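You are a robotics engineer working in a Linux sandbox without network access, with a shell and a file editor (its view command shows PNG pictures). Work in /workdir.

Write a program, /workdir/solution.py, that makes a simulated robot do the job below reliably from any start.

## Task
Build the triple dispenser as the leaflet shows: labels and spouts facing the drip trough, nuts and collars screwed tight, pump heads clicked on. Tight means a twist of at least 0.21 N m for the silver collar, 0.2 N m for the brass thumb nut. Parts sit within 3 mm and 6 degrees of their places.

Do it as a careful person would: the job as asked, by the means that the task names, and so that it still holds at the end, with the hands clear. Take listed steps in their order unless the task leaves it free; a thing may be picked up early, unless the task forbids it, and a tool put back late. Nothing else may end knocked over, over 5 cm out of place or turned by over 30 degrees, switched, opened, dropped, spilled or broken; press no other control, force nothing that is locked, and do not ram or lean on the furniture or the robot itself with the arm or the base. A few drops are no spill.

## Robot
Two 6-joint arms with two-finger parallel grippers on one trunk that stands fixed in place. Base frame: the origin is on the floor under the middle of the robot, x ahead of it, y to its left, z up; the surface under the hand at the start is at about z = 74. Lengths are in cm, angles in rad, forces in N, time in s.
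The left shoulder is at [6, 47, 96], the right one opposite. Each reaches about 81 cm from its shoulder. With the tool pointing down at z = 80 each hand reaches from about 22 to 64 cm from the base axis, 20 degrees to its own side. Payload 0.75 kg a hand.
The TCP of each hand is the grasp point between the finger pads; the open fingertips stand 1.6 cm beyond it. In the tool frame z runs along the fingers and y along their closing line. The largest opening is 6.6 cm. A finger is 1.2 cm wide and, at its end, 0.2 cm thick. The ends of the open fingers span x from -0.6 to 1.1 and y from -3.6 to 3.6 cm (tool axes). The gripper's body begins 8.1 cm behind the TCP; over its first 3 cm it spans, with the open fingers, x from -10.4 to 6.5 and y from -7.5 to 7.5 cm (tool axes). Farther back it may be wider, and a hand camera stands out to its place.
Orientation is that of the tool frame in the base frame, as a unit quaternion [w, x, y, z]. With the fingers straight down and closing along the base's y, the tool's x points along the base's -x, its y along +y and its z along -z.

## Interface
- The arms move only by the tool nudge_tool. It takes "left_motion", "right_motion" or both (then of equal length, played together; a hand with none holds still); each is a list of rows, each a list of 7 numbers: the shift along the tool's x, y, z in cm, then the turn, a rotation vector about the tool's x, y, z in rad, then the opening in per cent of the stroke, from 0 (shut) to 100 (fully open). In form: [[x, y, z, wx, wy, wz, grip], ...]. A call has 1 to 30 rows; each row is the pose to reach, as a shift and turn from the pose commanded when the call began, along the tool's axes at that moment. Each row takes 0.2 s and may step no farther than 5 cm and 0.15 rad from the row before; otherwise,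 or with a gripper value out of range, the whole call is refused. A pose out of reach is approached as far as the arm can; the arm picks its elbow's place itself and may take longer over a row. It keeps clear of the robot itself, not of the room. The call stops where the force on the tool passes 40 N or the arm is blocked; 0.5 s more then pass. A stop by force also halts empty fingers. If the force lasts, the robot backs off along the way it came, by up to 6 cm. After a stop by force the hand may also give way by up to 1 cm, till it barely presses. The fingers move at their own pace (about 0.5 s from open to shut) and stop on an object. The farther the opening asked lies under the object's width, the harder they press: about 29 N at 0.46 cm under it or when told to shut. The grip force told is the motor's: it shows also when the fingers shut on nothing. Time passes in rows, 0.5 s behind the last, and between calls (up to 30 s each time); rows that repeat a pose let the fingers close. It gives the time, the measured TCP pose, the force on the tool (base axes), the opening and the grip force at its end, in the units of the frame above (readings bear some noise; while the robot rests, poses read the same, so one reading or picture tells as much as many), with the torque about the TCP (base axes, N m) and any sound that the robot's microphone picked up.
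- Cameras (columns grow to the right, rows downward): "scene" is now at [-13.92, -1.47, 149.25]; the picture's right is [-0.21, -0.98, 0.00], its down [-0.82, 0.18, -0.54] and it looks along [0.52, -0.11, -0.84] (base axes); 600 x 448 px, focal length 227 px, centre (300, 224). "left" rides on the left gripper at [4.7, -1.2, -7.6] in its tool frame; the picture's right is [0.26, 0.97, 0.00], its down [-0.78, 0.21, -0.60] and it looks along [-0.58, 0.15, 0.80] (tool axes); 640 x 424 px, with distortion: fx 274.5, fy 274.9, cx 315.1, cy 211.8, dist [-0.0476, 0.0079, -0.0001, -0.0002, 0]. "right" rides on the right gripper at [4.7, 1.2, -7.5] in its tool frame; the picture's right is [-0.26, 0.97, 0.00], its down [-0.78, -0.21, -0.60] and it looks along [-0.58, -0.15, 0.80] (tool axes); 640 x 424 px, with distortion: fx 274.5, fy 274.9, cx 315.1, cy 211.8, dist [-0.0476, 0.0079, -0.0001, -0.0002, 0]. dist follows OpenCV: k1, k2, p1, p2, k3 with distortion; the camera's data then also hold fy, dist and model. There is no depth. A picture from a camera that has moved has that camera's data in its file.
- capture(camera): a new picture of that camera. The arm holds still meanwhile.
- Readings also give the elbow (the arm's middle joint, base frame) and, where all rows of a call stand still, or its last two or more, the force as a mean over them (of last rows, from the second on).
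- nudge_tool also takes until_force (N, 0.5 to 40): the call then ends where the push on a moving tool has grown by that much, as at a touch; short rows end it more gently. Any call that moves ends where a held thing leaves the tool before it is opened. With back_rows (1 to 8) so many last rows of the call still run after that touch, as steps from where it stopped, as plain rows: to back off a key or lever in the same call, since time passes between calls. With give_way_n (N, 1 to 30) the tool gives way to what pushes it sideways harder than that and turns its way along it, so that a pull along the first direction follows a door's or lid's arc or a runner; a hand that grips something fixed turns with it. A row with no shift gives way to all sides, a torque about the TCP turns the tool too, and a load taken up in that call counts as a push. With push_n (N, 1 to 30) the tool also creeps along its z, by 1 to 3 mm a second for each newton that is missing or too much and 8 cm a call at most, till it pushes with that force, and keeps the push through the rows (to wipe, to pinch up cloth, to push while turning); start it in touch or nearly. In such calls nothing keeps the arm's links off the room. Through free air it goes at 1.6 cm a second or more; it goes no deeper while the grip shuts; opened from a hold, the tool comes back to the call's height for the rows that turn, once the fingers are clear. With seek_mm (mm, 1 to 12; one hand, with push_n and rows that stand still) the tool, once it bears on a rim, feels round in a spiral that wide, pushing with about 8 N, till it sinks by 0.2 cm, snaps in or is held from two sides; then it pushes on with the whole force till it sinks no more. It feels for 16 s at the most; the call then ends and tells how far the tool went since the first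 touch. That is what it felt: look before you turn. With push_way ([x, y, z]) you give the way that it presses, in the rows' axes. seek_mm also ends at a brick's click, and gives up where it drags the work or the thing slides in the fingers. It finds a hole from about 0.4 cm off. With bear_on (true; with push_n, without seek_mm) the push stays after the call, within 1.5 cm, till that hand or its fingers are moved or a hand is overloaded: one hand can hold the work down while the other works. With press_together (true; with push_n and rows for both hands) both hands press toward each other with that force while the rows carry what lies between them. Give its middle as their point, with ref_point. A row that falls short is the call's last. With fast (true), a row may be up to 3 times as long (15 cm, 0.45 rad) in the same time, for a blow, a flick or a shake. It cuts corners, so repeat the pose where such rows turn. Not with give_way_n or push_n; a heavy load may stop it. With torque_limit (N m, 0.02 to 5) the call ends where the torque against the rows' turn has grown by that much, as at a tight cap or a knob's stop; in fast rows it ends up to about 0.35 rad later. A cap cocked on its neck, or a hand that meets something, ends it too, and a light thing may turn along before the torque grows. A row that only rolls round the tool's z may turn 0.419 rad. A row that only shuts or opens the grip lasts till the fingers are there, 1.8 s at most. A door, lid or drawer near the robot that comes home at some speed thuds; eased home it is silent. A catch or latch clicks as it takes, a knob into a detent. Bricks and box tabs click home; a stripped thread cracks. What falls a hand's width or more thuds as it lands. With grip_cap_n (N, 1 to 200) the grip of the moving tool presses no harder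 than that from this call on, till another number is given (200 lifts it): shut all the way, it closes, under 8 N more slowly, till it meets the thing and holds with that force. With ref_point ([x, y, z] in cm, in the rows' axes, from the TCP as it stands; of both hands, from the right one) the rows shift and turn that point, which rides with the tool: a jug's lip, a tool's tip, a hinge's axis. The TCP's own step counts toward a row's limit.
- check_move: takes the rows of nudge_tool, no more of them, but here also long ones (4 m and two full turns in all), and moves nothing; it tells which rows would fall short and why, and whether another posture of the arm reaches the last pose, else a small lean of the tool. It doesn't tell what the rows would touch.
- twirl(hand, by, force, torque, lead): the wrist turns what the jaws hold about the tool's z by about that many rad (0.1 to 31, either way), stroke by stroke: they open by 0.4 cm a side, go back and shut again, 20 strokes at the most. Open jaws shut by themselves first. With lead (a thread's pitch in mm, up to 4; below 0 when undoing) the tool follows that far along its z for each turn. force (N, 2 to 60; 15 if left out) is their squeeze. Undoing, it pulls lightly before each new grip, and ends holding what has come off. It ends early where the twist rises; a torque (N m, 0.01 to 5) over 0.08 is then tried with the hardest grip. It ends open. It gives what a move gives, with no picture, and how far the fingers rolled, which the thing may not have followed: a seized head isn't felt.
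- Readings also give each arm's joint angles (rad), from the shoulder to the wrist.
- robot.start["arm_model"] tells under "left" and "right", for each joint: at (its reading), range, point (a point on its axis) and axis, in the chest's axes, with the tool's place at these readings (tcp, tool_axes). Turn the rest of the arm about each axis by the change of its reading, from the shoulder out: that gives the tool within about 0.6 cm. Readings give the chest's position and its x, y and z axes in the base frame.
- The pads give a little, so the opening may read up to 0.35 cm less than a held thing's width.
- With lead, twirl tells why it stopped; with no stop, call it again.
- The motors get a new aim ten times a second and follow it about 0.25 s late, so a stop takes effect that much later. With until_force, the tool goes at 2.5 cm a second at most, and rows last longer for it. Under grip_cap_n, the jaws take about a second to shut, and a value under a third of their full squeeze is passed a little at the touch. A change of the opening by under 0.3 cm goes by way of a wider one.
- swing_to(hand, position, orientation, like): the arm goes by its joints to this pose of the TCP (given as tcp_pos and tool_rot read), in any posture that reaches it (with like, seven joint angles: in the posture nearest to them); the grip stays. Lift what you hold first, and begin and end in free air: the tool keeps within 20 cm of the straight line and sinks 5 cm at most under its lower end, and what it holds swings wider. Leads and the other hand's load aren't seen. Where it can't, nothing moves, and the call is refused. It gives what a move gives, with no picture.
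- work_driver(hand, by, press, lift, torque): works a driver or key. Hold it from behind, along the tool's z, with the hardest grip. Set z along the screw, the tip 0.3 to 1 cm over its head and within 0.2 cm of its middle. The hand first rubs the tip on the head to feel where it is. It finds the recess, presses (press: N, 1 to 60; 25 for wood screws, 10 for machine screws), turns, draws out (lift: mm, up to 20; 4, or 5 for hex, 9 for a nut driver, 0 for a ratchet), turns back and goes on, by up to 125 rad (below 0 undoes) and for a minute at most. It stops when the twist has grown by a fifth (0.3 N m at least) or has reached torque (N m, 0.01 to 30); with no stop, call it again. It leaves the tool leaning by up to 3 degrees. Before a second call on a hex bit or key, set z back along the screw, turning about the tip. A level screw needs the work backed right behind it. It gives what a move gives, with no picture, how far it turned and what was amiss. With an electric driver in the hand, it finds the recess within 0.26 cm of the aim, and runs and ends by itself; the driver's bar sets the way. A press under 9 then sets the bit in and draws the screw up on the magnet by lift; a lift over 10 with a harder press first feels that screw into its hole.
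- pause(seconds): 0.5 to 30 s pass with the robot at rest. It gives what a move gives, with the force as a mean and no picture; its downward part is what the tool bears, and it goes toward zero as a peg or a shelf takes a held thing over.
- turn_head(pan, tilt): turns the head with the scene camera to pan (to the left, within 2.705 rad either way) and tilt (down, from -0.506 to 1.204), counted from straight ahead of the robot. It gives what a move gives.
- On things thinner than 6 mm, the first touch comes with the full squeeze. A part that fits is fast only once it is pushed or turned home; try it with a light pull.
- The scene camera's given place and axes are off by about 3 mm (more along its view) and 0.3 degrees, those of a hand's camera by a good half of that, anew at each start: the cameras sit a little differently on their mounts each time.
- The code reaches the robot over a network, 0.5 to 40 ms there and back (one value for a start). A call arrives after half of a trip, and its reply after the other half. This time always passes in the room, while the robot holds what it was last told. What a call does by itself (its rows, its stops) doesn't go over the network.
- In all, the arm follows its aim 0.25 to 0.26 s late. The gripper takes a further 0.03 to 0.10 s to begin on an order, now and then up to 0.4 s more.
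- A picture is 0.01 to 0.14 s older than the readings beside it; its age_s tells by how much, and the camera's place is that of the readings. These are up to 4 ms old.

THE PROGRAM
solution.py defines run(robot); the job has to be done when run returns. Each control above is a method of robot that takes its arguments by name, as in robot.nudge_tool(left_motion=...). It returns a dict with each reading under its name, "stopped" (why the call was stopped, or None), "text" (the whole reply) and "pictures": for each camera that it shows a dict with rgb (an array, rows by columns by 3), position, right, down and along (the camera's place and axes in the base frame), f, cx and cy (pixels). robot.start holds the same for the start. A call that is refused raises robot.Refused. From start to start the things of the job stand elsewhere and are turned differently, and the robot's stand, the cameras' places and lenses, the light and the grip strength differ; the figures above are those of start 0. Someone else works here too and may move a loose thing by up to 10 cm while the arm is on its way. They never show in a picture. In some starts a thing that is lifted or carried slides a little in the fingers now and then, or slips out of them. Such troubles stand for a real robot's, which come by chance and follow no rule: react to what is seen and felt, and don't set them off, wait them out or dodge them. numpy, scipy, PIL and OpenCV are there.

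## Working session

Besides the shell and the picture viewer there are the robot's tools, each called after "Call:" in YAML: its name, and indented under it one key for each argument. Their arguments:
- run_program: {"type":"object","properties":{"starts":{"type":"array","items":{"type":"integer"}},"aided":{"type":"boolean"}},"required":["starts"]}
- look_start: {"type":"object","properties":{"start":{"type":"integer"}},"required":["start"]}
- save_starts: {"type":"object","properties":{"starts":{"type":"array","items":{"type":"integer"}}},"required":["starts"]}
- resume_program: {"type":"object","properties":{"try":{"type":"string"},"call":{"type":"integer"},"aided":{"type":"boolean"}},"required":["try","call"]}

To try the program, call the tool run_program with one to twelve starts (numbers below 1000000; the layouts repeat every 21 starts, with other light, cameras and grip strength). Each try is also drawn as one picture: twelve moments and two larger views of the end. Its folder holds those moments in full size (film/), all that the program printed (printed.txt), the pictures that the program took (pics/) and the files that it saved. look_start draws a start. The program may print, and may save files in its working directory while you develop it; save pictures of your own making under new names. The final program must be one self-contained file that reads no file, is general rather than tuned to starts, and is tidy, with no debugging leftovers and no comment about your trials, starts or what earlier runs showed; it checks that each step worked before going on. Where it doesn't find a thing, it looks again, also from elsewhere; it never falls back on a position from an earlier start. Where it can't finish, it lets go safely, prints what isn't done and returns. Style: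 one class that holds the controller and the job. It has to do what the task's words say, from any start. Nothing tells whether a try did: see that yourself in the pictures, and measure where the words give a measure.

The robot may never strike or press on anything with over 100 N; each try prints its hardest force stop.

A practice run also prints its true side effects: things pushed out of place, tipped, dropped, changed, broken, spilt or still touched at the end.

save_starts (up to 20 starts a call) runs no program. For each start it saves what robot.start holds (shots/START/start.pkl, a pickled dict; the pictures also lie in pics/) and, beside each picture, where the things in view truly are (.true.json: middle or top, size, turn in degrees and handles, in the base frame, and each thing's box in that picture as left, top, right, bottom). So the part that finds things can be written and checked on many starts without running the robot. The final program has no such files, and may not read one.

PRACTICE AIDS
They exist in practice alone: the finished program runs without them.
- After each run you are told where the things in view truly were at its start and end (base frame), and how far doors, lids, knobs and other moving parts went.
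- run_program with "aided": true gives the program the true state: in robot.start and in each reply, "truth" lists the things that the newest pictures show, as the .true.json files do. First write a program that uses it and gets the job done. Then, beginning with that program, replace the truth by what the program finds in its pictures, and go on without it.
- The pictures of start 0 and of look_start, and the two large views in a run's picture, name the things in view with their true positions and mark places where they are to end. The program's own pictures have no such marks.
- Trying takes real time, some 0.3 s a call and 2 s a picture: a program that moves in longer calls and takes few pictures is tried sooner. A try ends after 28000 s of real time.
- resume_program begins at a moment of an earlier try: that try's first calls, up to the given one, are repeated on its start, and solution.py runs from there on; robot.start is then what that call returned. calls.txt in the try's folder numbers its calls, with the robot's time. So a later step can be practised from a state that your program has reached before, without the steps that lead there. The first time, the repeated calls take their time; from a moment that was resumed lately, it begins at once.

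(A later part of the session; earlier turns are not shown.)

View /workdir/v/a.png

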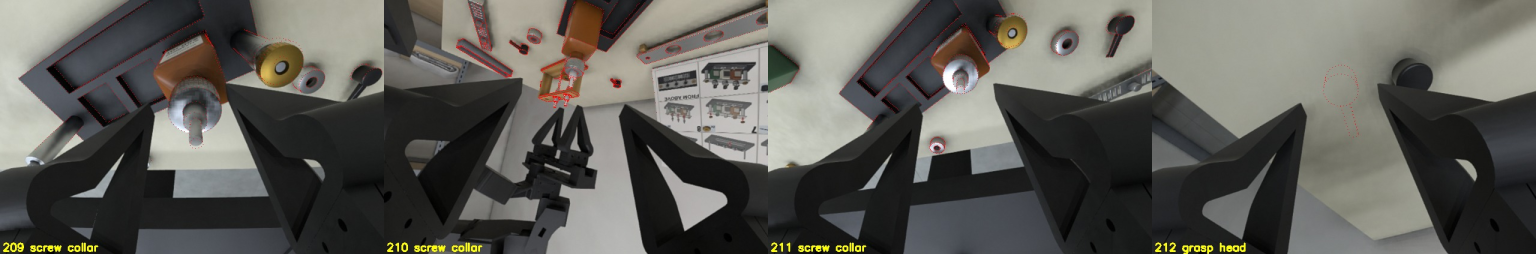

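```bash
cd /workdir; wc -l src/*.py; cat src/a_geom.py src/b_shape.py src/c_parts.py
```

```text
    76 src/a_geom.py
   135 src/b_shape.py
   148 src/c_parts.py
   199 src/d_view.py
    81 src/e_kin.py
   355 src/f_world.py
   115 src/g_find.py
   226 src/h_plan.py
   231 src/i_ctrl.py
   205 src/j_see.py
   260 src/k_hand.py
   144 src/l_job.py
     0 src/z_run.py
  2175 total
from functools import cache, cached_property, lru_cache

import cv2
import numpy as np
from scipy import ndimage
from scipy.linalg import block_diag
from scipy.spatial.transform import Rotation

TABLE = 74.0
UP = np.array([0.0, 0.0, 1.0])
DOWN = np.diag([-1.0, 1.0, -1.0])


# ------------------------------------------------------------------ poses

def turn(vec):
    """Rotation matrix of a rotation vector."""
    return cv2.Rodrigues(np.asarray(vec, float))[0]


def turn_of(rot):
    """Rotation vector of a rotation matrix."""
    return Rotation.from_matrix(rot).as_rotvec()


def pose(pos=(0, 0, 0), rot=None):
    out = np.eye(4)
    out[:3, 3] = pos
    if rot is not None:
        out[:3, :3] = rot
    return out


def standing(x, y, yaw=0.0, z=TABLE):
    return pose((x, y, z), turn((0, 0, yaw)))


def inv(T):
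    return pose(-T[:3, :3].T @ T[:3, 3], T[:3, :3].T)


def apply(T, pts):
    return np.asarray(pts, float) @ T[:3, :3].T + T[:3, 3]


def shifted(T, by):
    return pose(T[:3, 3] + by, T[:3, :3])


def stepped(T, step, pivot=None):
    """T shifted by step[:3] and turned by step[3:] about a pivot, both in the outer frame."""
    pivot = T[:3, 3] if pivot is None else pivot
    rot = turn(step[3:])
    return pose(rot @ (T[:3, 3] - pivot) + pivot + step[:3], rot @ T[:3, :3])


def gap(A, B):
    """The step that takes pose A to pose B."""
    return np.r_[B[:3, 3] - A[:3, 3], turn_of(B[:3, :3] @ A[:3, :3].T)]


def spins(T, count):
    """T turned about its own z in count equal steps."""
    return [T @ pose(rot=turn((0, 0, 2 * np.pi * k / count))) for k in range(count)]


def yaw_of(T):
    return np.arctan2(T[1, 0], T[0, 0])


def wrap(angle, period=2 * np.pi):
    return (angle + period / 2) % period - period / 2


def norm(vec):
    return float(np.linalg.norm(vec))


# ------------------------------------------------------------------ shapes

class Shape:
    """A part as upright prisms with rounded corners, and the edges that a camera sees of it."""

    def __init__(self):
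        self.solids = np.zeros((0, 7))
        self.points = np.zeros((0, 3))
        self.tangents = np.zeros((0, 3))
        self.weights = np.zeros(0)
        self.walls = []

    def line(self, start, end, weight=1.0, pitch=0.3):
        start, end = np.asarray(start, float), np.asarray(end, float)
        count = max(2, int(norm(end - start) / pitch))
        along = (np.arange(count) + 0.5) / count
        self._add(start + along[:, None] * (end - start),
                  np.tile((end - start) / norm(end - start), (count, 1)), weight)
        return self

    def rim(self, x, y, a, b, r, z, weight=1.0):
        """A level outline with half sizes a, b and corner radius r."""
        for k in range(4):
            c, s = np.cos(k * np.pi / 2), np.sin(k * np.pi / 2)
            out, side = (a, b) if k % 2 == 0 else (b, a)
            if side - r > 0.2:
                mid, half = np.array([x + c * out, y + s * out, z]), np.array([-s, c, 0]) * (side - max(r, 0.1))
                self.line(mid - half, mid + half, weight)
            if r > 0.25:
                count = int(np.clip(r * 7, 3, 12))
                angle = (k + (np.arange(count) + 0.5) / count) * np.pi / 2
                cs, sn = np.cos(angle), np.sin(angle)
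                self._add(np.c_[x + np.sign(cs) * (a - r) + r * cs, y + np.sign(sn) * (b - r) + r * sn, z + 0 * cs],
                          np.c_[-sn, cs, 0 * cs], weight)
        return self

    def ring(self, x, y, r, z, weight=1.0):
        return self.rim(x, y, r, r, r, z, weight)

    def solid(self, x, y, a, b, r, z0, z1, top=1.0, foot=1.0, wall=1.0):
        """A prism that hides what lies behind it; top, foot and wall weigh its edges."""
        self.solids = np.vstack([self.solids, [x, y, a, b, r, z0, z1]])
        for z, weight in ((z1, top), (z0, foot)):
            if weight:
                self.rim(x, y, a, b, r, z, weight)
        if wall:
            self.walls.append((x, y, a, b, r, z0, z1, wall))
        return self

    def round(self, x, y, r, z0, z1, **weights):
        return self.solid(x, y, r, r, r, z0, z1, **weights)

    def filler(self, x0, x1, y0, y1, z0, z1):
        return self.solid((x0 + x1) / 2, (y0 + y1) / 2, (x1 - x0) / 2, (y1 - y0) / 2, 0, z0, z1, 0, 0, 0)

    def _add(self, points, tangents, weight):
        self.points = np.vstack([self.points, points])
        self.tangents = np.vstack([self.tangents, tangents])
        self.weights = np.r_[self.weights, np.full(len(points), weight)]

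    def edges(self, eye):
        """Points, tangents and weights of the fixed edges and of the outlines seen from eye."""
        points, weights = [self.points], [self.weights]
        for x, y, a, b, r, z0, z1, weight in self.walls:
            corners = np.array([[1, 1], [1, -1], [-1, -1], [-1, 1]]) * (a - r, b - r) + (x, y) - eye[:2]
            dist = np.hypot(*corners.T)
            if (dist < r * 1.02 + 1e-6).any() or (abs(eye[0] - x) < a and abs(eye[1] - y) < b):
                continue
            middle = np.arctan2(y - eye[1], x - eye[0])
            bearing = wrap(np.arctan2(corners[:, 1], corners[:, 0]) - middle)
            count = max(2, int((z1 - z0) / 0.3))
            heights = z0 + (z1 - z0) * (np.arange(count) + 0.5) / count
            for side in (-1, 1):
                graze = bearing + side * np.arcsin(r / dist)
                k = np.argmax(side * graze)
                spot = eye[:2] + np.sqrt(dist[k] ** 2 - r * r) * np.array(
                    [np.cos(middle + graze[k]), np.sin(middle + graze[k])])
                points.append(np.c_[np.tile(spot, (count, 1)), heights])
                weights.append(np.full(count, weight))
        points = np.vstack(points)
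        tangents = np.vstack([self.tangents, np.tile(UP, (len(points) - len(self.points), 1))])
        return points, tangents, np.concatenate(weights)

    @cached_property
    def corners(self):
        """For each solid, points whose hull is about that solid."""
        x, y, a, b, r, z0, z1 = self.solids.T[:, :, None]
        angle = (np.arange(24) + 0.5) * np.pi / 6
        cs, sn = np.cos(angle), np.sin(angle)
        return np.stack([x + np.sign(cs) * (a - r) + r * cs, y + np.sign(sn) * (b - r) + r * sn,
                         np.where(np.arange(24) < 12, z0, z1)], -1)

    @cached_property
    def skin(self):
        """Points all over the solids' sides."""
        points = []
        for x, y, a, b, r, z0, z1 in self.solids:
            for z in np.linspace(z0, z1, 2 + int((z1 - z0) / 2.5)):
                ring = Shape().rim(x, y, max(a, 0.26), max(b, 0.26), max(r, 0.26), z).points
                points.append(ring[::3])
        return np.vstack(points)

    @cached_property
    def box(self):
        corners = self.corners.reshape(-1, 3)
        return corners.min(0) - 0.1, corners.max(0) + 0.1

    def hides(self, eye, points, slack=0.03):
        """Which of the points lie behind this shape for an eye, all in the shape's frame."""
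        x, y, a, b, r, z0, z1 = self.solids.T
        way = (points - eye)[:, None, :]
        way = np.where(np.abs(way) < 1e-9, 1e-9, way)
        is_round = r >= np.maximum(a, b) - 1e-6
        cut = np.where(is_round, 0, 0.3 * r) + slack
        low = (np.c_[x - a + cut, y - b + cut, z0 + slack] - eye) / way
        high = (np.c_[x + a - cut, y + b - cut, z1 - slack] - eye) / way
        enter, leave = np.minimum(low, high).max(2), np.maximum(low, high).min(2)
        off = np.c_[x, y] - eye[:2]
        qa, qb = (way[..., :2] ** 2).sum(2), (way[..., :2] * off).sum(2)
        disc = qb * qb - qa * ((off ** 2).sum(1) - (r - slack) ** 2)
        root = np.sqrt(np.maximum(disc, 0))
        enter = np.where(is_round, np.maximum(enter, (qb - root) / qa), enter)
        leave = np.where(is_round, np.minimum(leave, (qb + root) / qa), leave)
        return ((enter < leave) & (enter < 1) & (leave > 0)).any(1)

    def distance(self, points):
        """Distance of points in the shape's frame to its solids, below 0 inside."""
        x, y, a, b, r, z0, z1 = self.solids.T
        dx = np.abs(points[:, None, 0] - x) - (a - r)
        dy = np.abs(points[:, None, 1] - y) - (b - r)
        flat = np.hypot(np.maximum(dx, 0), np.maximum(dy, 0)) + np.minimum(np.maximum(dx, dy), 0) - r
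        tall = np.abs(points[:, None, 2] - (z0 + z1) / 2) - (z1 - z0) / 2
        return (np.hypot(np.maximum(flat, 0), np.maximum(tall, 0)) + np.minimum(np.maximum(flat, tall), 0)).min(1)


# ------------------------------------------------------------------ the parts

# The rack's frame has x along the row of bottles and the trough on its -y side.
PLATE, POCKET, ROW, GUTTER, PITCH, ROD, ROD_TOP = 2.1, 0.75, 2.24, -3.46, 7.0, 12.8, 12.5
BOTTLE, SLEEVE, BAR, NUT, COLLAR, FLANGE, PUMP = 12.6, 8.6, 0.5, 1.2, 1.8, 9.55, 12.9
OPEN, TIP = 6.62, 1.58


def rack_shape():
    shape = Shape().filler(-14.8, 14.8, -6.25, 6.25, 0, POCKET)
    for y0, y1 in ((-6.25, GUTTER - 1.92), (GUTTER + 1.92, ROW - 2.71), (ROW + 2.71, 6.25)):
        shape.filler(-14.8, 14.8, y0, y1, 0, PLATE)
    for side in (-1, 1):
        shape.filler(*sorted((side * 2.71, side * 4.29)), -1.6, 6.25, 0, PLATE)
        shape.filler(*sorted((side * 9.71, side * 14.8)), -1.6, 6.25, 0, PLATE)
        shape.filler(*sorted((side * 10.12, side * 14.8)), -6.25, 0, 0, PLATE)
        shape.round(side * ROD, ROW, 0.39, PLATE, ROD_TOP, top=0.3, foot=0)
    shape.rim(0, 0, 14.8, 6.25, 0, PLATE).rim(0, 0, 14.8, 6.25, 0, 0.22, 0.5)
    for x, y, a, b in [(0, GUTTER, 10.12, 1.92)] + [(k * PITCH, ROW, 2.71, 2.71) for k in (-1, 0, 1)]:
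        shape.rim(x, y, a, b, 0, PLATE, 0.7).rim(x, y, a, b, 0, POCKET, 0.15)
    return shape


def trough_shape():
    shape = Shape().filler(-9.8, 9.8, -1.7, 1.7, 0, 0.28)
    for side in (-1, 1):
        shape.filler(-9.7, 9.7, *sorted((side * 1.52, side * 1.8)), 0.1, 2.55)
        shape.filler(*sorted((side * 9.72, side * 10)), -1.5, 1.5, 0.1, 2.55)
    shape.walls.append((0, 0, 10, 1.8, 0.4, 0, 2.6, 0.5))
    return shape.rim(0, 0, 10, 1.8, 0.4, 2.55).rim(0, 0, 10, 1.8, 0.4, 0.1, 0.5).rim(0, 0, 9.72, 1.52, 0.1, 2.55)


def grid_shape():
    shape = Shape().solid(0, 0, 9.5, 1.4, 0, 1.85, 2.05, foot=0, wall=0)
    for side in (-1, 1):
        shape.round(side * 3.5, 0, 0.66, 2.05, 3.4, foot=0.3).filler(*sorted((side * 9.3, side * 9.5)), -1.4, 1.4, 0, 1.9)
    for x in (k * PITCH + slot * 0.8 for k in (-1, 0, 1) for slot in range(-2, 3)):
        for side in (-1, 1):
            shape.line((x + side * 0.24, -0.8, 2.05), (x + side * 0.24, 0.8, 2.05), 0.3, 0.5)
    return shape


def bottle_shape():
    shape = Shape().solid(0, 0, 2.6, 2.6, 0.6, 0.1, 8.7, top=0.3, foot=0.5).solid(0, 0, 1.9, 1.9, 0.6, 8.7, 9.4, 0, 0, 0)
    return shape.round(0, 0, 1.22, 9.4, BOTTLE, foot=0, wall=0.5).ring(0, 0, 0.93, BOTTLE, 2)


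def bar_shape():
    shape = Shape().solid(0, 0, 14.6, 2.15, 0, 0, BAR, foot=0.5, wall=0)
    for x, r in ((-ROD, 0.45), (-PITCH, 1.44), (0, 1.44), (PITCH, 1.44), (ROD, 0.45)):
        shape.ring(x, 0, r, BAR)
    return shape


def ring_shape(outer, hole, height, side=1.0):
    return Shape().round(0, 0, outer, 0, height, foot=0.3, wall=side).ring(0, 0, hole, height)


def pump_shape():
    shape = Shape().round(0, 0, 0.2, 0, 7, top=0, foot=0.5, wall=1.5).round(0, 0, 0.6, 7, FLANGE, top=0, foot=0, wall=0.5)
    shape.round(0, 0, 1.24, FLANGE, 9.73, foot=0.5, wall=0)
    return shape.round(0, 0, 0.68, 9.73, 11.1, foot=0.3).round(0, 0, 0.32, 11.1, PUMP, foot=0.3)


def head_shape():
    return Shape().round(0, 0, 1.2, 0, 2, foot=0.2, wall=0.5).solid(0, -2.7, 0.35, 1.7, 0, 1.3, 1.85, foot=0.5)


def stand_shape():
    shape = Shape().solid(0, 0, 8.5, 2, 0, 9.85, 10.6, foot=0.5).solid(0, 0, 8.5, 3.5, 0, 0, 0.7, foot=0.5)
    return shape.filler(-8.5, -7.8, -2, 2, 0, 10).filler(7.8, 8.5, -2, 2, 0, 10)


def rest_shape():
    shape = Shape().filler(-9.5, 9.5, -0.8, 0.8, 0, 0.6)
    return shape.filler(-9.8, -8.4, -3, 3, 0, 1.4).filler(8.4, 9.8, -3, 3, 0, 1.4)


def leaflet_shape():
    shape = Shape().filler(-21.2, 21.2, 0, 6, 0, 1).line((-21.2, -0.1, 0.3), (21.2, -0.1, 0.3), pitch=1)
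    for side in (-21.3, 21.3):
        shape.line((side, 0, 0.3), (side, 15.4, 26.3), pitch=1)
    for step in range(10):
        shape.filler(-21.2, 21.2, 1.54 * step, 1.54 * step + 2, 2.63 * step, 2.63 * step + 2.63)
    return shape


class Grip:
    """Where the pads hold a part: a spot, the lowest level of the fingertips, the width, the closing lines."""

    def __init__(self, spot, floor, width, ways=(0,), spare=2.4, leans=(0,), cost=0.0, offset=0.2):
        self.spot, self.floor, self.width, self.ways = np.array(spot, float), floor, width, np.radians(ways)
        self.opening, self.loose = min(width + spare, OPEN), width + 1.0
        self.leans, self.cost, self.offset = np.radians(leans), cost, offset

    def tool(self, way, pitch, lean=0.0):
        """The tool's pose in the part's frame."""
        rot = turn((0, 0, way - np.pi / 2)) @ turn((lean, 0, 0)) @ turn((0, pitch, 0)) @ DOWN
        depth = (self.spot[2] - self.floor - 0.5 * abs(rot[2, 0])) / max(-rot[2, 2], 0.05)
        return pose(self.spot - rot @ (self.offset, 0, TIP - np.clip(depth, 0.1, 1.3)), rot)


class Kind:
    """A kind of thing: its shape and paint, the levels and turns at which it is sought, and its grips.

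    alike tells how many turns about the upright look the same, 0 for a round thing; doubts are turns
    in degrees that colour alone does not tell apart.
    """

    def __init__(self, name, shape, paint, levels, alike, grips=(), turns=None, doubts=(0,)):
        self.name, self.shape, self.paint, self.levels, self.alike, self.grips = name, shape, paint, levels, alike, grips
        self.turns, self.doubts = turns or (0, 2 * np.pi / alike if alike else 0), doubts


def bottle_kind(name, paint):
    neck = Grip((0, 0, 11.6), 10.5, 2.44, range(0, 360, 15))
    return Kind(name, bottle_shape(), paint, [4, 8, 11.5], 1, [neck], (0, np.pi / 2), (0, -30, 30))


ALONG, ACROSS = (0, 180), (90, 270)
KINDS = {kind.name: kind for kind in (
    Kind("rack", rack_shape(), "black", [0.6], 1, [Grip((0, -1, 1.7), 1.0, 1.07, ACROSS, 1.8, (0, -8, 8))] + [
        Grip((x, 1.6, 1.7), 1.0, 1.58, ALONG, 1.8, (0, -8, 8), 1.5) for x in (-3.5, 3.5)], (0, np.pi), (0, 180)),
    Kind("leaflet", leaflet_shape(), "white", [0.5], 1, turns=(-2.0, -1.1)),
    Kind("stand", stand_shape(), "wood", [0.5, 10.3], 2, [Grip((x, 0, 10.2), 9.4, 4.0, ACROSS) for x in (0, -2.8, 2.8)]),
    Kind("rest", rest_shape(), "wood", [1.0], 2),
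    bottle_kind("shampoo", "brown"), bottle_kind("conditioner", "white"), bottle_kind("body wash", "green"),
    Kind("bar", bar_shape(), "steel", [1.8], 2, [Grip((0, 0, 0.3), -0.5, 4.3, ACROSS, 1.6, offset=0.3)] + [
        Grip((x, 0, 0.3), -0.25, 4.55, ALONG, 1.4, (0, -5, 5, -10, 10), 1.0, 0.3) for x in (-3.5, 3.5)]),
    Kind("trough", trough_shape(), "steel", [0.2], 2, [
        Grip((x, 0, 2.2), 1.5, 3.6, ACROSS, cost=abs(x) / 6) for x in (0, -3, 3)]),
    Kind("grid", grid_shape(), "steel", [2.0], 2, [
        Grip((x, 0, 2.9), 2.15, 1.32, range(0, 360, 15), 1.4) for x in (-3.5, 3.5)]),
    Kind("sleeve", ring_shape(1.07, 0.52, SLEEVE, 0.5), "steel", [8.4], 0, [Grip((0, 0, 7.5), 6.3, 2.14)]),
    Kind("nut", ring_shape(1.3, 0.41, NUT), "brass", [0.8], 0, [Grip((0, 0, 0.75), 0.15, 2.6, offset=0.0)]),
    Kind("collar", ring_shape(1.66, 0.74, COLLAR), "steel", [1.2], 0, [Grip((0, 0, 1.2), 0.3, 3.32, offset=0.0)]),
    Kind("head", head_shape(), "black", [1.6], 1, [
        Grip((0, 0, 1.3), 0.3, 2.4, [way + off for way in ALONG for off in (0, -15, 15, -30, 30)]),
        Grip((0, 0, 1.3), 0.3, 2.4, [way + off for way in ALONG for off in (-45, 45)], cost=1.5),
        Grip((0, -1.6, 1.55), 0.5, 5.6, ACROSS, cost=5.0)]),
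    Kind("pump", pump_shape(), "white", [9.6], 0, [Grip((0, 0, 10.7), 9.85, 1.36, spare=0.9)]),
)}
FURNITURE = ("rack", "stand", "rest", "leaflet")
BOTTLES = ("shampoo", "conditioner", "body wash")
STOCK = ({"stand": 1, "shampoo": 1, "body wash": 1, "trough": 1, "grid": 1, "bar": 1, "nut": 2},
         {"conditioner": 1, "head": 3, "sleeve": 2, "collar": 3})
```

```bash
cd /workdir; cat src/e_kin.py src/i_ctrl.py
```

```text
# ------------------------------------------------------------------ arm geometry

UPPER, FORE, HAND, CRANK = 30.59, 30.0, 19.97, 0.196
SHOULDER = {"left": np.array([6.0, 47.0, 96.0]), "right": np.array([6.0, -47.0, 96.0])}


def other(hand):
    return "left" if hand == "right" else "right"


def side_of(hand):
    return 1 if hand == "left" else -1


def joints_of(hand, readings):
    """The six joint angles, with the left arm's counted like the right arm's."""
    q = np.delete(np.asarray(readings, float), 2)
    return q * (-1, 1, 1, -1, 1, -1) if hand == "left" else q


def tool_at(hand, q):
    base, fore = turn((0, 0, q[0])), turn((0, q[1] + q[2], 0))
    rot = base @ fore @ turn((0, 0, q[3])) @ turn((0, q[4], 0)) @ turn((0, 0, q[5]))
    wrist = base @ (UPPER * turn((0, q[1] + CRANK, 0))[:, 2] + FORE * fore[:, 2])
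    return pose(SHOULDER[hand] + wrist + HAND * rot[:, 2], rot)


def wrist_of(T):
    return T[:3, 3] - HAND * T[:3, 2]


def within_reach(hand, T):
    """T, drawn toward the shoulder as far as needed."""
    span = wrist_of(T) - SHOULDER[hand]
    return shifted(T, span * min(60.35 / norm(span) - 1, 0))


def joints_for(hand, T):
    """Joint angles that put the tool at T, elbow up; None where it is out of reach."""
    wrist = wrist_of(T) - SHOULDER[hand]
    span = norm(wrist)
    if not 12 < span < UPPER + FORE:
        return None
    bend = np.arccos((span ** 2 - UPPER ** 2 - FORE ** 2) / (2 * UPPER * FORE))
    upper = np.arccos(wrist[2] / span) - np.arctan2(FORE * np.sin(bend), UPPER + FORE * np.cos(bend))
    base = np.arctan2(wrist[1], wrist[0])
    rest = (turn((0, 0, base)) @ turn((0, upper + bend, 0))).T @ T[:3, :3]
    return np.array([base, upper - CRANK, bend + CRANK, np.arctan2(rest[1, 2], rest[0, 2]),
                     np.arccos(np.clip(rest[2, 2], -1, 1)), np.arctan2(rest[2, 1], -rest[2, 0])])


LOWEST = np.array([-2.95, -1.7, 0.3, -2.0, 0.2, -2.95])
HIGHEST = np.array([2.95, 1.215, 3.0, 2.0, 2.15, 2.95])


def posture(hand, T):
    """Joint angles for T that keep clear of the joints' ends and of a straight wrist, else None."""
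    q = joints_for(hand, T)
    return q if q is not None and (q > LOWEST).all() and (q < HIGHEST).all() else None


def jacobian(hand, q, point=None):
    """The step of the tool, about a point on it, for each joint's turn."""
    base = turn((0, 0, q[0]))
    fore = base @ turn((0, q[1] + q[2], 0))
    tool = tool_at(hand, q)
    elbow = SHOULDER[hand] + UPPER * (base @ turn((0, q[1] + CRANK, 0)))[:, 2]
    wrist = elbow + FORE * fore[:, 2]
    axes = np.array([UP, base[:, 1], base[:, 1], fore[:, 2], fore @ turn((0, 0, q[3]))[:, 1], tool[:3, 2]])
    pivots = np.array([SHOULDER[hand], SHOULDER[hand], elbow, wrist, wrist, wrist])
    return np.vstack([np.cross(axes, (tool[:3, 3] if point is None else point) - pivots).T, axes.T])


def lag_of(q):
    """How far each command has to lead its joint: the steady part, and the part due to friction."""
    upper, fore, tool = np.sin([q[1] + CRANK, q[1] + q[2], q[1] + q[2] + q[4]])
    steady = np.array([0, 35 - 17 * upper - 45 * fore - 3 * tool, 18 - 28 * fore, 0, 1, 0])
    friction = np.array([2.0, max(6, 8 * upper + 11 * fore + 2 * tool - 1), 8, 2, 2.5, 2.5])
    return steady / 1000, friction / 1000


# ------------------------------------------------------------------ the controller and the job

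class Trouble(Exception):
    """A step did not work."""


def pitched(x, y, z, pitch=0.0, yaw=0.0):
    """A tool pose with the fingers down, pitched forward and then turned."""
    return pose((x, y, z), turn((0, 0, yaw)) @ turn((0, -pitch, 0)) @ DOWN)


def parked(hand):
    return pitched(27, 51 * side_of(hand), 106, 0.0, -0.26 * side_of(hand))


SWEEP = ((27, 18, -0.1), (50, 21, 0.0), (52, 43, 0.0), (39, 45, -0.1), (27, 43, -0.1))
SMALLEST = np.array([0.0015, 0.003, 0.003, 0.0012, 0.0012, 0.002])
TOUCH, ROLL, TIGHT = 4.5, 2.75, 0.3


class Builder:
    """Moves the arms, keeps track of the parts and builds the dispenser."""

    def __init__(self, robot):
        self.robot, self.world = robot, World()
        self.aim, self.grip, self.view = {}, {hand: 100.0 for hand in HANDS}, None
        self.learned = {hand: np.zeros((2, 6)) for hand in HANDS}
        self.adrift, self.lost, self.heard = set(HANDS), [], ""
        self.rack = self.stand_at = self.watching = None
        self.take(robot.start)

    # -------------------------------------------------------------- talking to the robot

    def take(self, reply):
        for hand in HANDS:
            self.world.note(hand, Reading(hand, reply))
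        return reply

    def joints(self, hand):
        return self.world.readings[hand].joints

    def lead(self, hand, q, way):
        """How far the command has to lead joints at q that move this way (+1, -1) or rest (0)."""
        steady, friction = lag_of(q)
        forth, back = self.learned[hand]
        return steady + (forth + back) / 2 + way * np.maximum(friction + (forth - back) / 2, 0)

    def anchor(self, hand):
        """Makes the commanded pose exactly known again, in free air."""
        q = self.joints(hand)
        q = np.clip(q + self.lead(hand, q, 0), LOWEST - 0.05, HIGHEST + 0.05)
        T = tool_at(hand, q)
        like = np.insert(q * (-1, 1, 1, -1, 1, -1) if hand == "left" else q, 2, 0.0)
        try:
            self.take(self.robot.swing_to(hand=hand, position=T[:3, 3].tolist(), like=like.tolist(),
                                          orientation=np.roll(Rotation.from_matrix(T[:3, :3]).as_quat(), 1).tolist()))
            self.aim[hand] = T
            self.adrift.discard(hand)
        except self.robot.Refused:
            self.aim.setdefault(hand, self.world.readings[hand].pose)

    def send(self, hand, steps, aim, **options):
        """Plays steps that end at the pose aim; notices a lost load and a stop that was not asked for."""
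        rows = [[*map(float, step), self.grip[hand]] for step in steps]
        reply = self.take(self.robot.nudge_tool(**{hand + "_motion": rows}, **options))
        stopped, part = reply["stopped"] or "", self.world.load(hand)
        self.aim[hand] = self.world.readings[hand].pose if stopped else aim
        self.heard += "".join(line for line in reply["text"].splitlines() if line.startswith("heard"))
        if stopped:
            self.adrift.add(hand)
        if part is not None and ("left the tool" in stopped or self.world.readings[hand].width < part.grip.width - 0.55):
            self.lose(part)
            raise Trouble(f"the {part.name} slipped from the fingers")
        if stopped and not options:
            raise Trouble(f"the {hand} arm was {stopped}")
        return reply

    def play(self, hand, aims, **options):
        """Commands the poses one after the other, with more rows where a step is too long."""
        poses, last = [], self.aim[hand]
        for T in aims:
            step = gap(last, T)
            count = int(max(norm(step[:3]) / 4.8, norm(step[3:]) / 0.14)) + 1
            poses += [stepped(last, step * (k + 1) / count) for k in range(count)]
            last = T
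        for first in range(0, len(poses), 30):
            some, back = poses[first:first + 30], inv(self.aim[hand])
            reply = self.send(hand, [gap(np.eye(4), back @ T) for T in some], some[-1], **options)
            if reply["stopped"]:
                break
        return reply

    def roll(self, hand, to, pace=0.41, **options):
        """Turns the last joint alone toward an angle, by pace a row."""
        angle = np.clip(to - self.joints(hand)[5], -29.9 * pace, 29.9 * pace)
        angles = np.linspace(0, angle, int(abs(angle) / pace) + 2)[1:]
        return self.send(hand, [(0, 0, 0, 0, 0, a) for a in angles], self.aim[hand] @ pose(rot=turn((0, 0, angle))), **options)

    def relax(self, hand):
        """Takes the push off the tool where it stands."""
        self.drive(hand, [self.joints(hand)])

    def set_grip(self, hand, width, force=200):
        self.grip[hand] = float(np.clip(100 * width / OPEN, 0, 100))
        self.play(hand, [self.aim[hand]] * 3, grip_cap_n=force)
        return self.world.readings[hand].width

    def capture(self, camera):
        return self.world.view(self.robot.capture(camera=camera)["pictures"][camera], camera)

    def lose(self, part):
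        """Notes that a part has to be sought."""
        part = part.parent if part.parent in self.world.named("stand") else part
        T = self.world.place(part)
        self.world.put(part, standing(*T[:2, 3], yaw_of(T)))
        if part not in self.lost:
            self.lost.append(part)

    # -------------------------------------------------------------- moving

    def drive(self, hand, targets, learn=True, **options):
        """Takes the joints through the targets, leading each by its sag and friction."""
        q, aims, ways = self.joints(hand), [], np.zeros(6)
        for target in targets:
            moves = np.abs(target - q) > SMALLEST
            ways = np.where(moves, np.sign(target - q), ways)
            q = np.where(moves, target, q)
            command = q + self.lead(hand, q, ways)
            command[2] = max(command[2], CRANK + 0.08)
            aims.append(tool_at(hand, command))
        reply = self.play(hand, aims, **options)
        if learn and not reply["stopped"]:
            short = np.clip(q - self.joints(hand), -0.01, 0.01) * (0.4, 0.5, 0.5, 0.25, 0.25, 0.25)
            for row, way in enumerate((1, -1)):
                self.learned[hand][row] = np.clip(self.learned[hand][row] + short * (ways == way), -0.02, 0.02)
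        return reply

    def follow(self, hand, tools, speed, learn=True, **options):
        """Moves the tool through true poses, easing in and out; speed in cm a row."""
        reads = [self.world.readings[hand].pose] + [self.world.as_read(hand, T) for T in tools]
        steps = [gap(a, b) for a, b in zip(reads, reads[1:])]
        marks = np.r_[0, np.cumsum([max(norm(s[:3]), 30 * norm(s[3:]), 1e-6) for s in steps])]
        ramp_rows = 3 if speed > 1 else 1
        count = int(np.ceil(marks[-1] / speed)) + ramp_rows - 1
        pace = np.minimum(np.minimum(np.arange(1, count + 1), np.arange(count, 0, -1) * 0.7) / ramp_rows, 1)
        targets = []
        for at in np.cumsum(pace) / pace.sum() * marks[-1]:
            k = min(np.searchsorted(marks, at - 1e-9) - 1, len(steps) - 1)
            T = stepped(reads[k], steps[k] * (at - marks[k]) / (marks[k + 1] - marks[k]))
            targets.append(joints_for(hand, within_reach(hand, T)))
        return self.drive(hand, targets, learn, **options)

    def route(self, hand, goal):
        """The lowest way to a true pose that keeps clear of everything, and how much room it lacks."""
        part = self.world.load(hand)
        load = None if part is None else apply(part.local, part.shape.skin)
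        width = max(self.world.readings[hand].width, self.grip[hand] * OPEN / 100)
        room, best = Room(self.world, hand), (np.inf, None)
        arm = Room(self.world, hand, self.world.parts, self.world.arm(other(hand)))
        for tools in routes(hand, within_reach(hand, self.world.tool(hand)), goal):
            free = np.minimum(*room.clearance(tools, width, load))
            steps = np.arange(len(tools))
            wanted = np.minimum(np.minimum(free[0] - 0.2 + 0.5 * steps, free[-1] - 0.2 + 0.5 * steps[::-1]), 2.3)
            apart = np.minimum(*arm.clearance(tools, width, load, False))
            lack = max((wanted - free).max(), 4 * (min(apart[0] - 0.2, 2.8) - apart.min()))
            best = min(best, (lack, tools), key=lambda option: option[0])
            if lack <= 0:
                break
        return best

    def travel(self, hand, goal):
        """Takes the tool to a true pose; the other arm is parked if it is in the way."""
        if hand in self.adrift:
            self.anchor(hand)
        if hand == self.watching:
            self.watching = None
        lack, tools = self.route(hand, goal)
        if lack > 0 and side_of(hand) * self.world.tool(other(hand))[1, 3] > -44:
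            self.park(other(hand))
            lack, tools = self.route(hand, goal)
        if lack > 1.5:
            raise Trouble(f"the {hand} arm has no free way")
        self.follow(hand, tools[1:], 3.6)

    def park(self, hand):
        self.watching = None
        lack, tools = self.route(hand, parked(hand))
        if lack > 3:
            raise Trouble(f"the {hand} arm has no free way back")
        self.follow(hand, tools[1:], 3.6)

    def rise(self, hand, height=HOVER, speed=0.8):
        """Lifts the tool straight up."""
        now = self.world.tool(hand)
        self.follow(hand, [shifted(now, UP * up) for up in np.linspace(0, height, 5)[1:]], speed)

    def guard(self, hand):
        """A change of the force that the joints' friction does not reach in the arm's posture."""
        return float(np.interp(self.joints(hand)[2] - CRANK, (0.6, 1.6), (25, 14)))

    def sink(self, hand, tools, speed, press=0.0):
        """Moves through true poses; tells whether the tool came to bear on something, and then eases off."""
        stopped = self.follow(hand, tools, speed, False, until_force=min(self.guard(hand) + press, 38))["stopped"]
        touched = bool(stopped) or self.world.readings[hand].force[2] > TOUCH
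        if touched:
            self.relax(hand)
        return touched

    def trim(self, hand, goal, point, within=0.07):
        """Brings a point of the tool over its place at the goal pose, and turns the tool right, by the wrist."""
        for _ in range(4):
            now, q = self.world.tool(hand), self.joints(hand)
            miss = np.r_[(apply(goal, point) - apply(now, point))[:2], gap(now, goal)[5]]
            if norm(miss[:2]) < within and abs(miss[2]) < max(0.007, within / 12):
                break
            change = np.linalg.solve(jacobian(hand, q, apply(tool_at(hand, q), point))[[0, 1, 5], 3:], miss)
            change = np.r_[0, 0, 0, np.clip(change, -0.05, 0.05)]
            run_up = -0.008 * np.sign(change) * (np.abs(change) > SMALLEST) * (np.abs(change) < 0.007)
            self.drive(hand, [q + run_up] * 2 * bool(run_up.any()) + [q + change])

    def settle(self, hand, goal, point, within=0.07):
        """Brings the tool to a goal close by, exactly over it and about at its height."""
        for _ in range(2):
            miss = gap(self.world.tool(hand), goal)
            if abs(miss[2]) < 0.2 and norm(miss[3:5]) < 0.025 and norm(miss[:2]) < 0.4:
                break
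            if self.sink(hand, [goal], 0.4):
                break
        self.trim(hand, goal, point, within)
```

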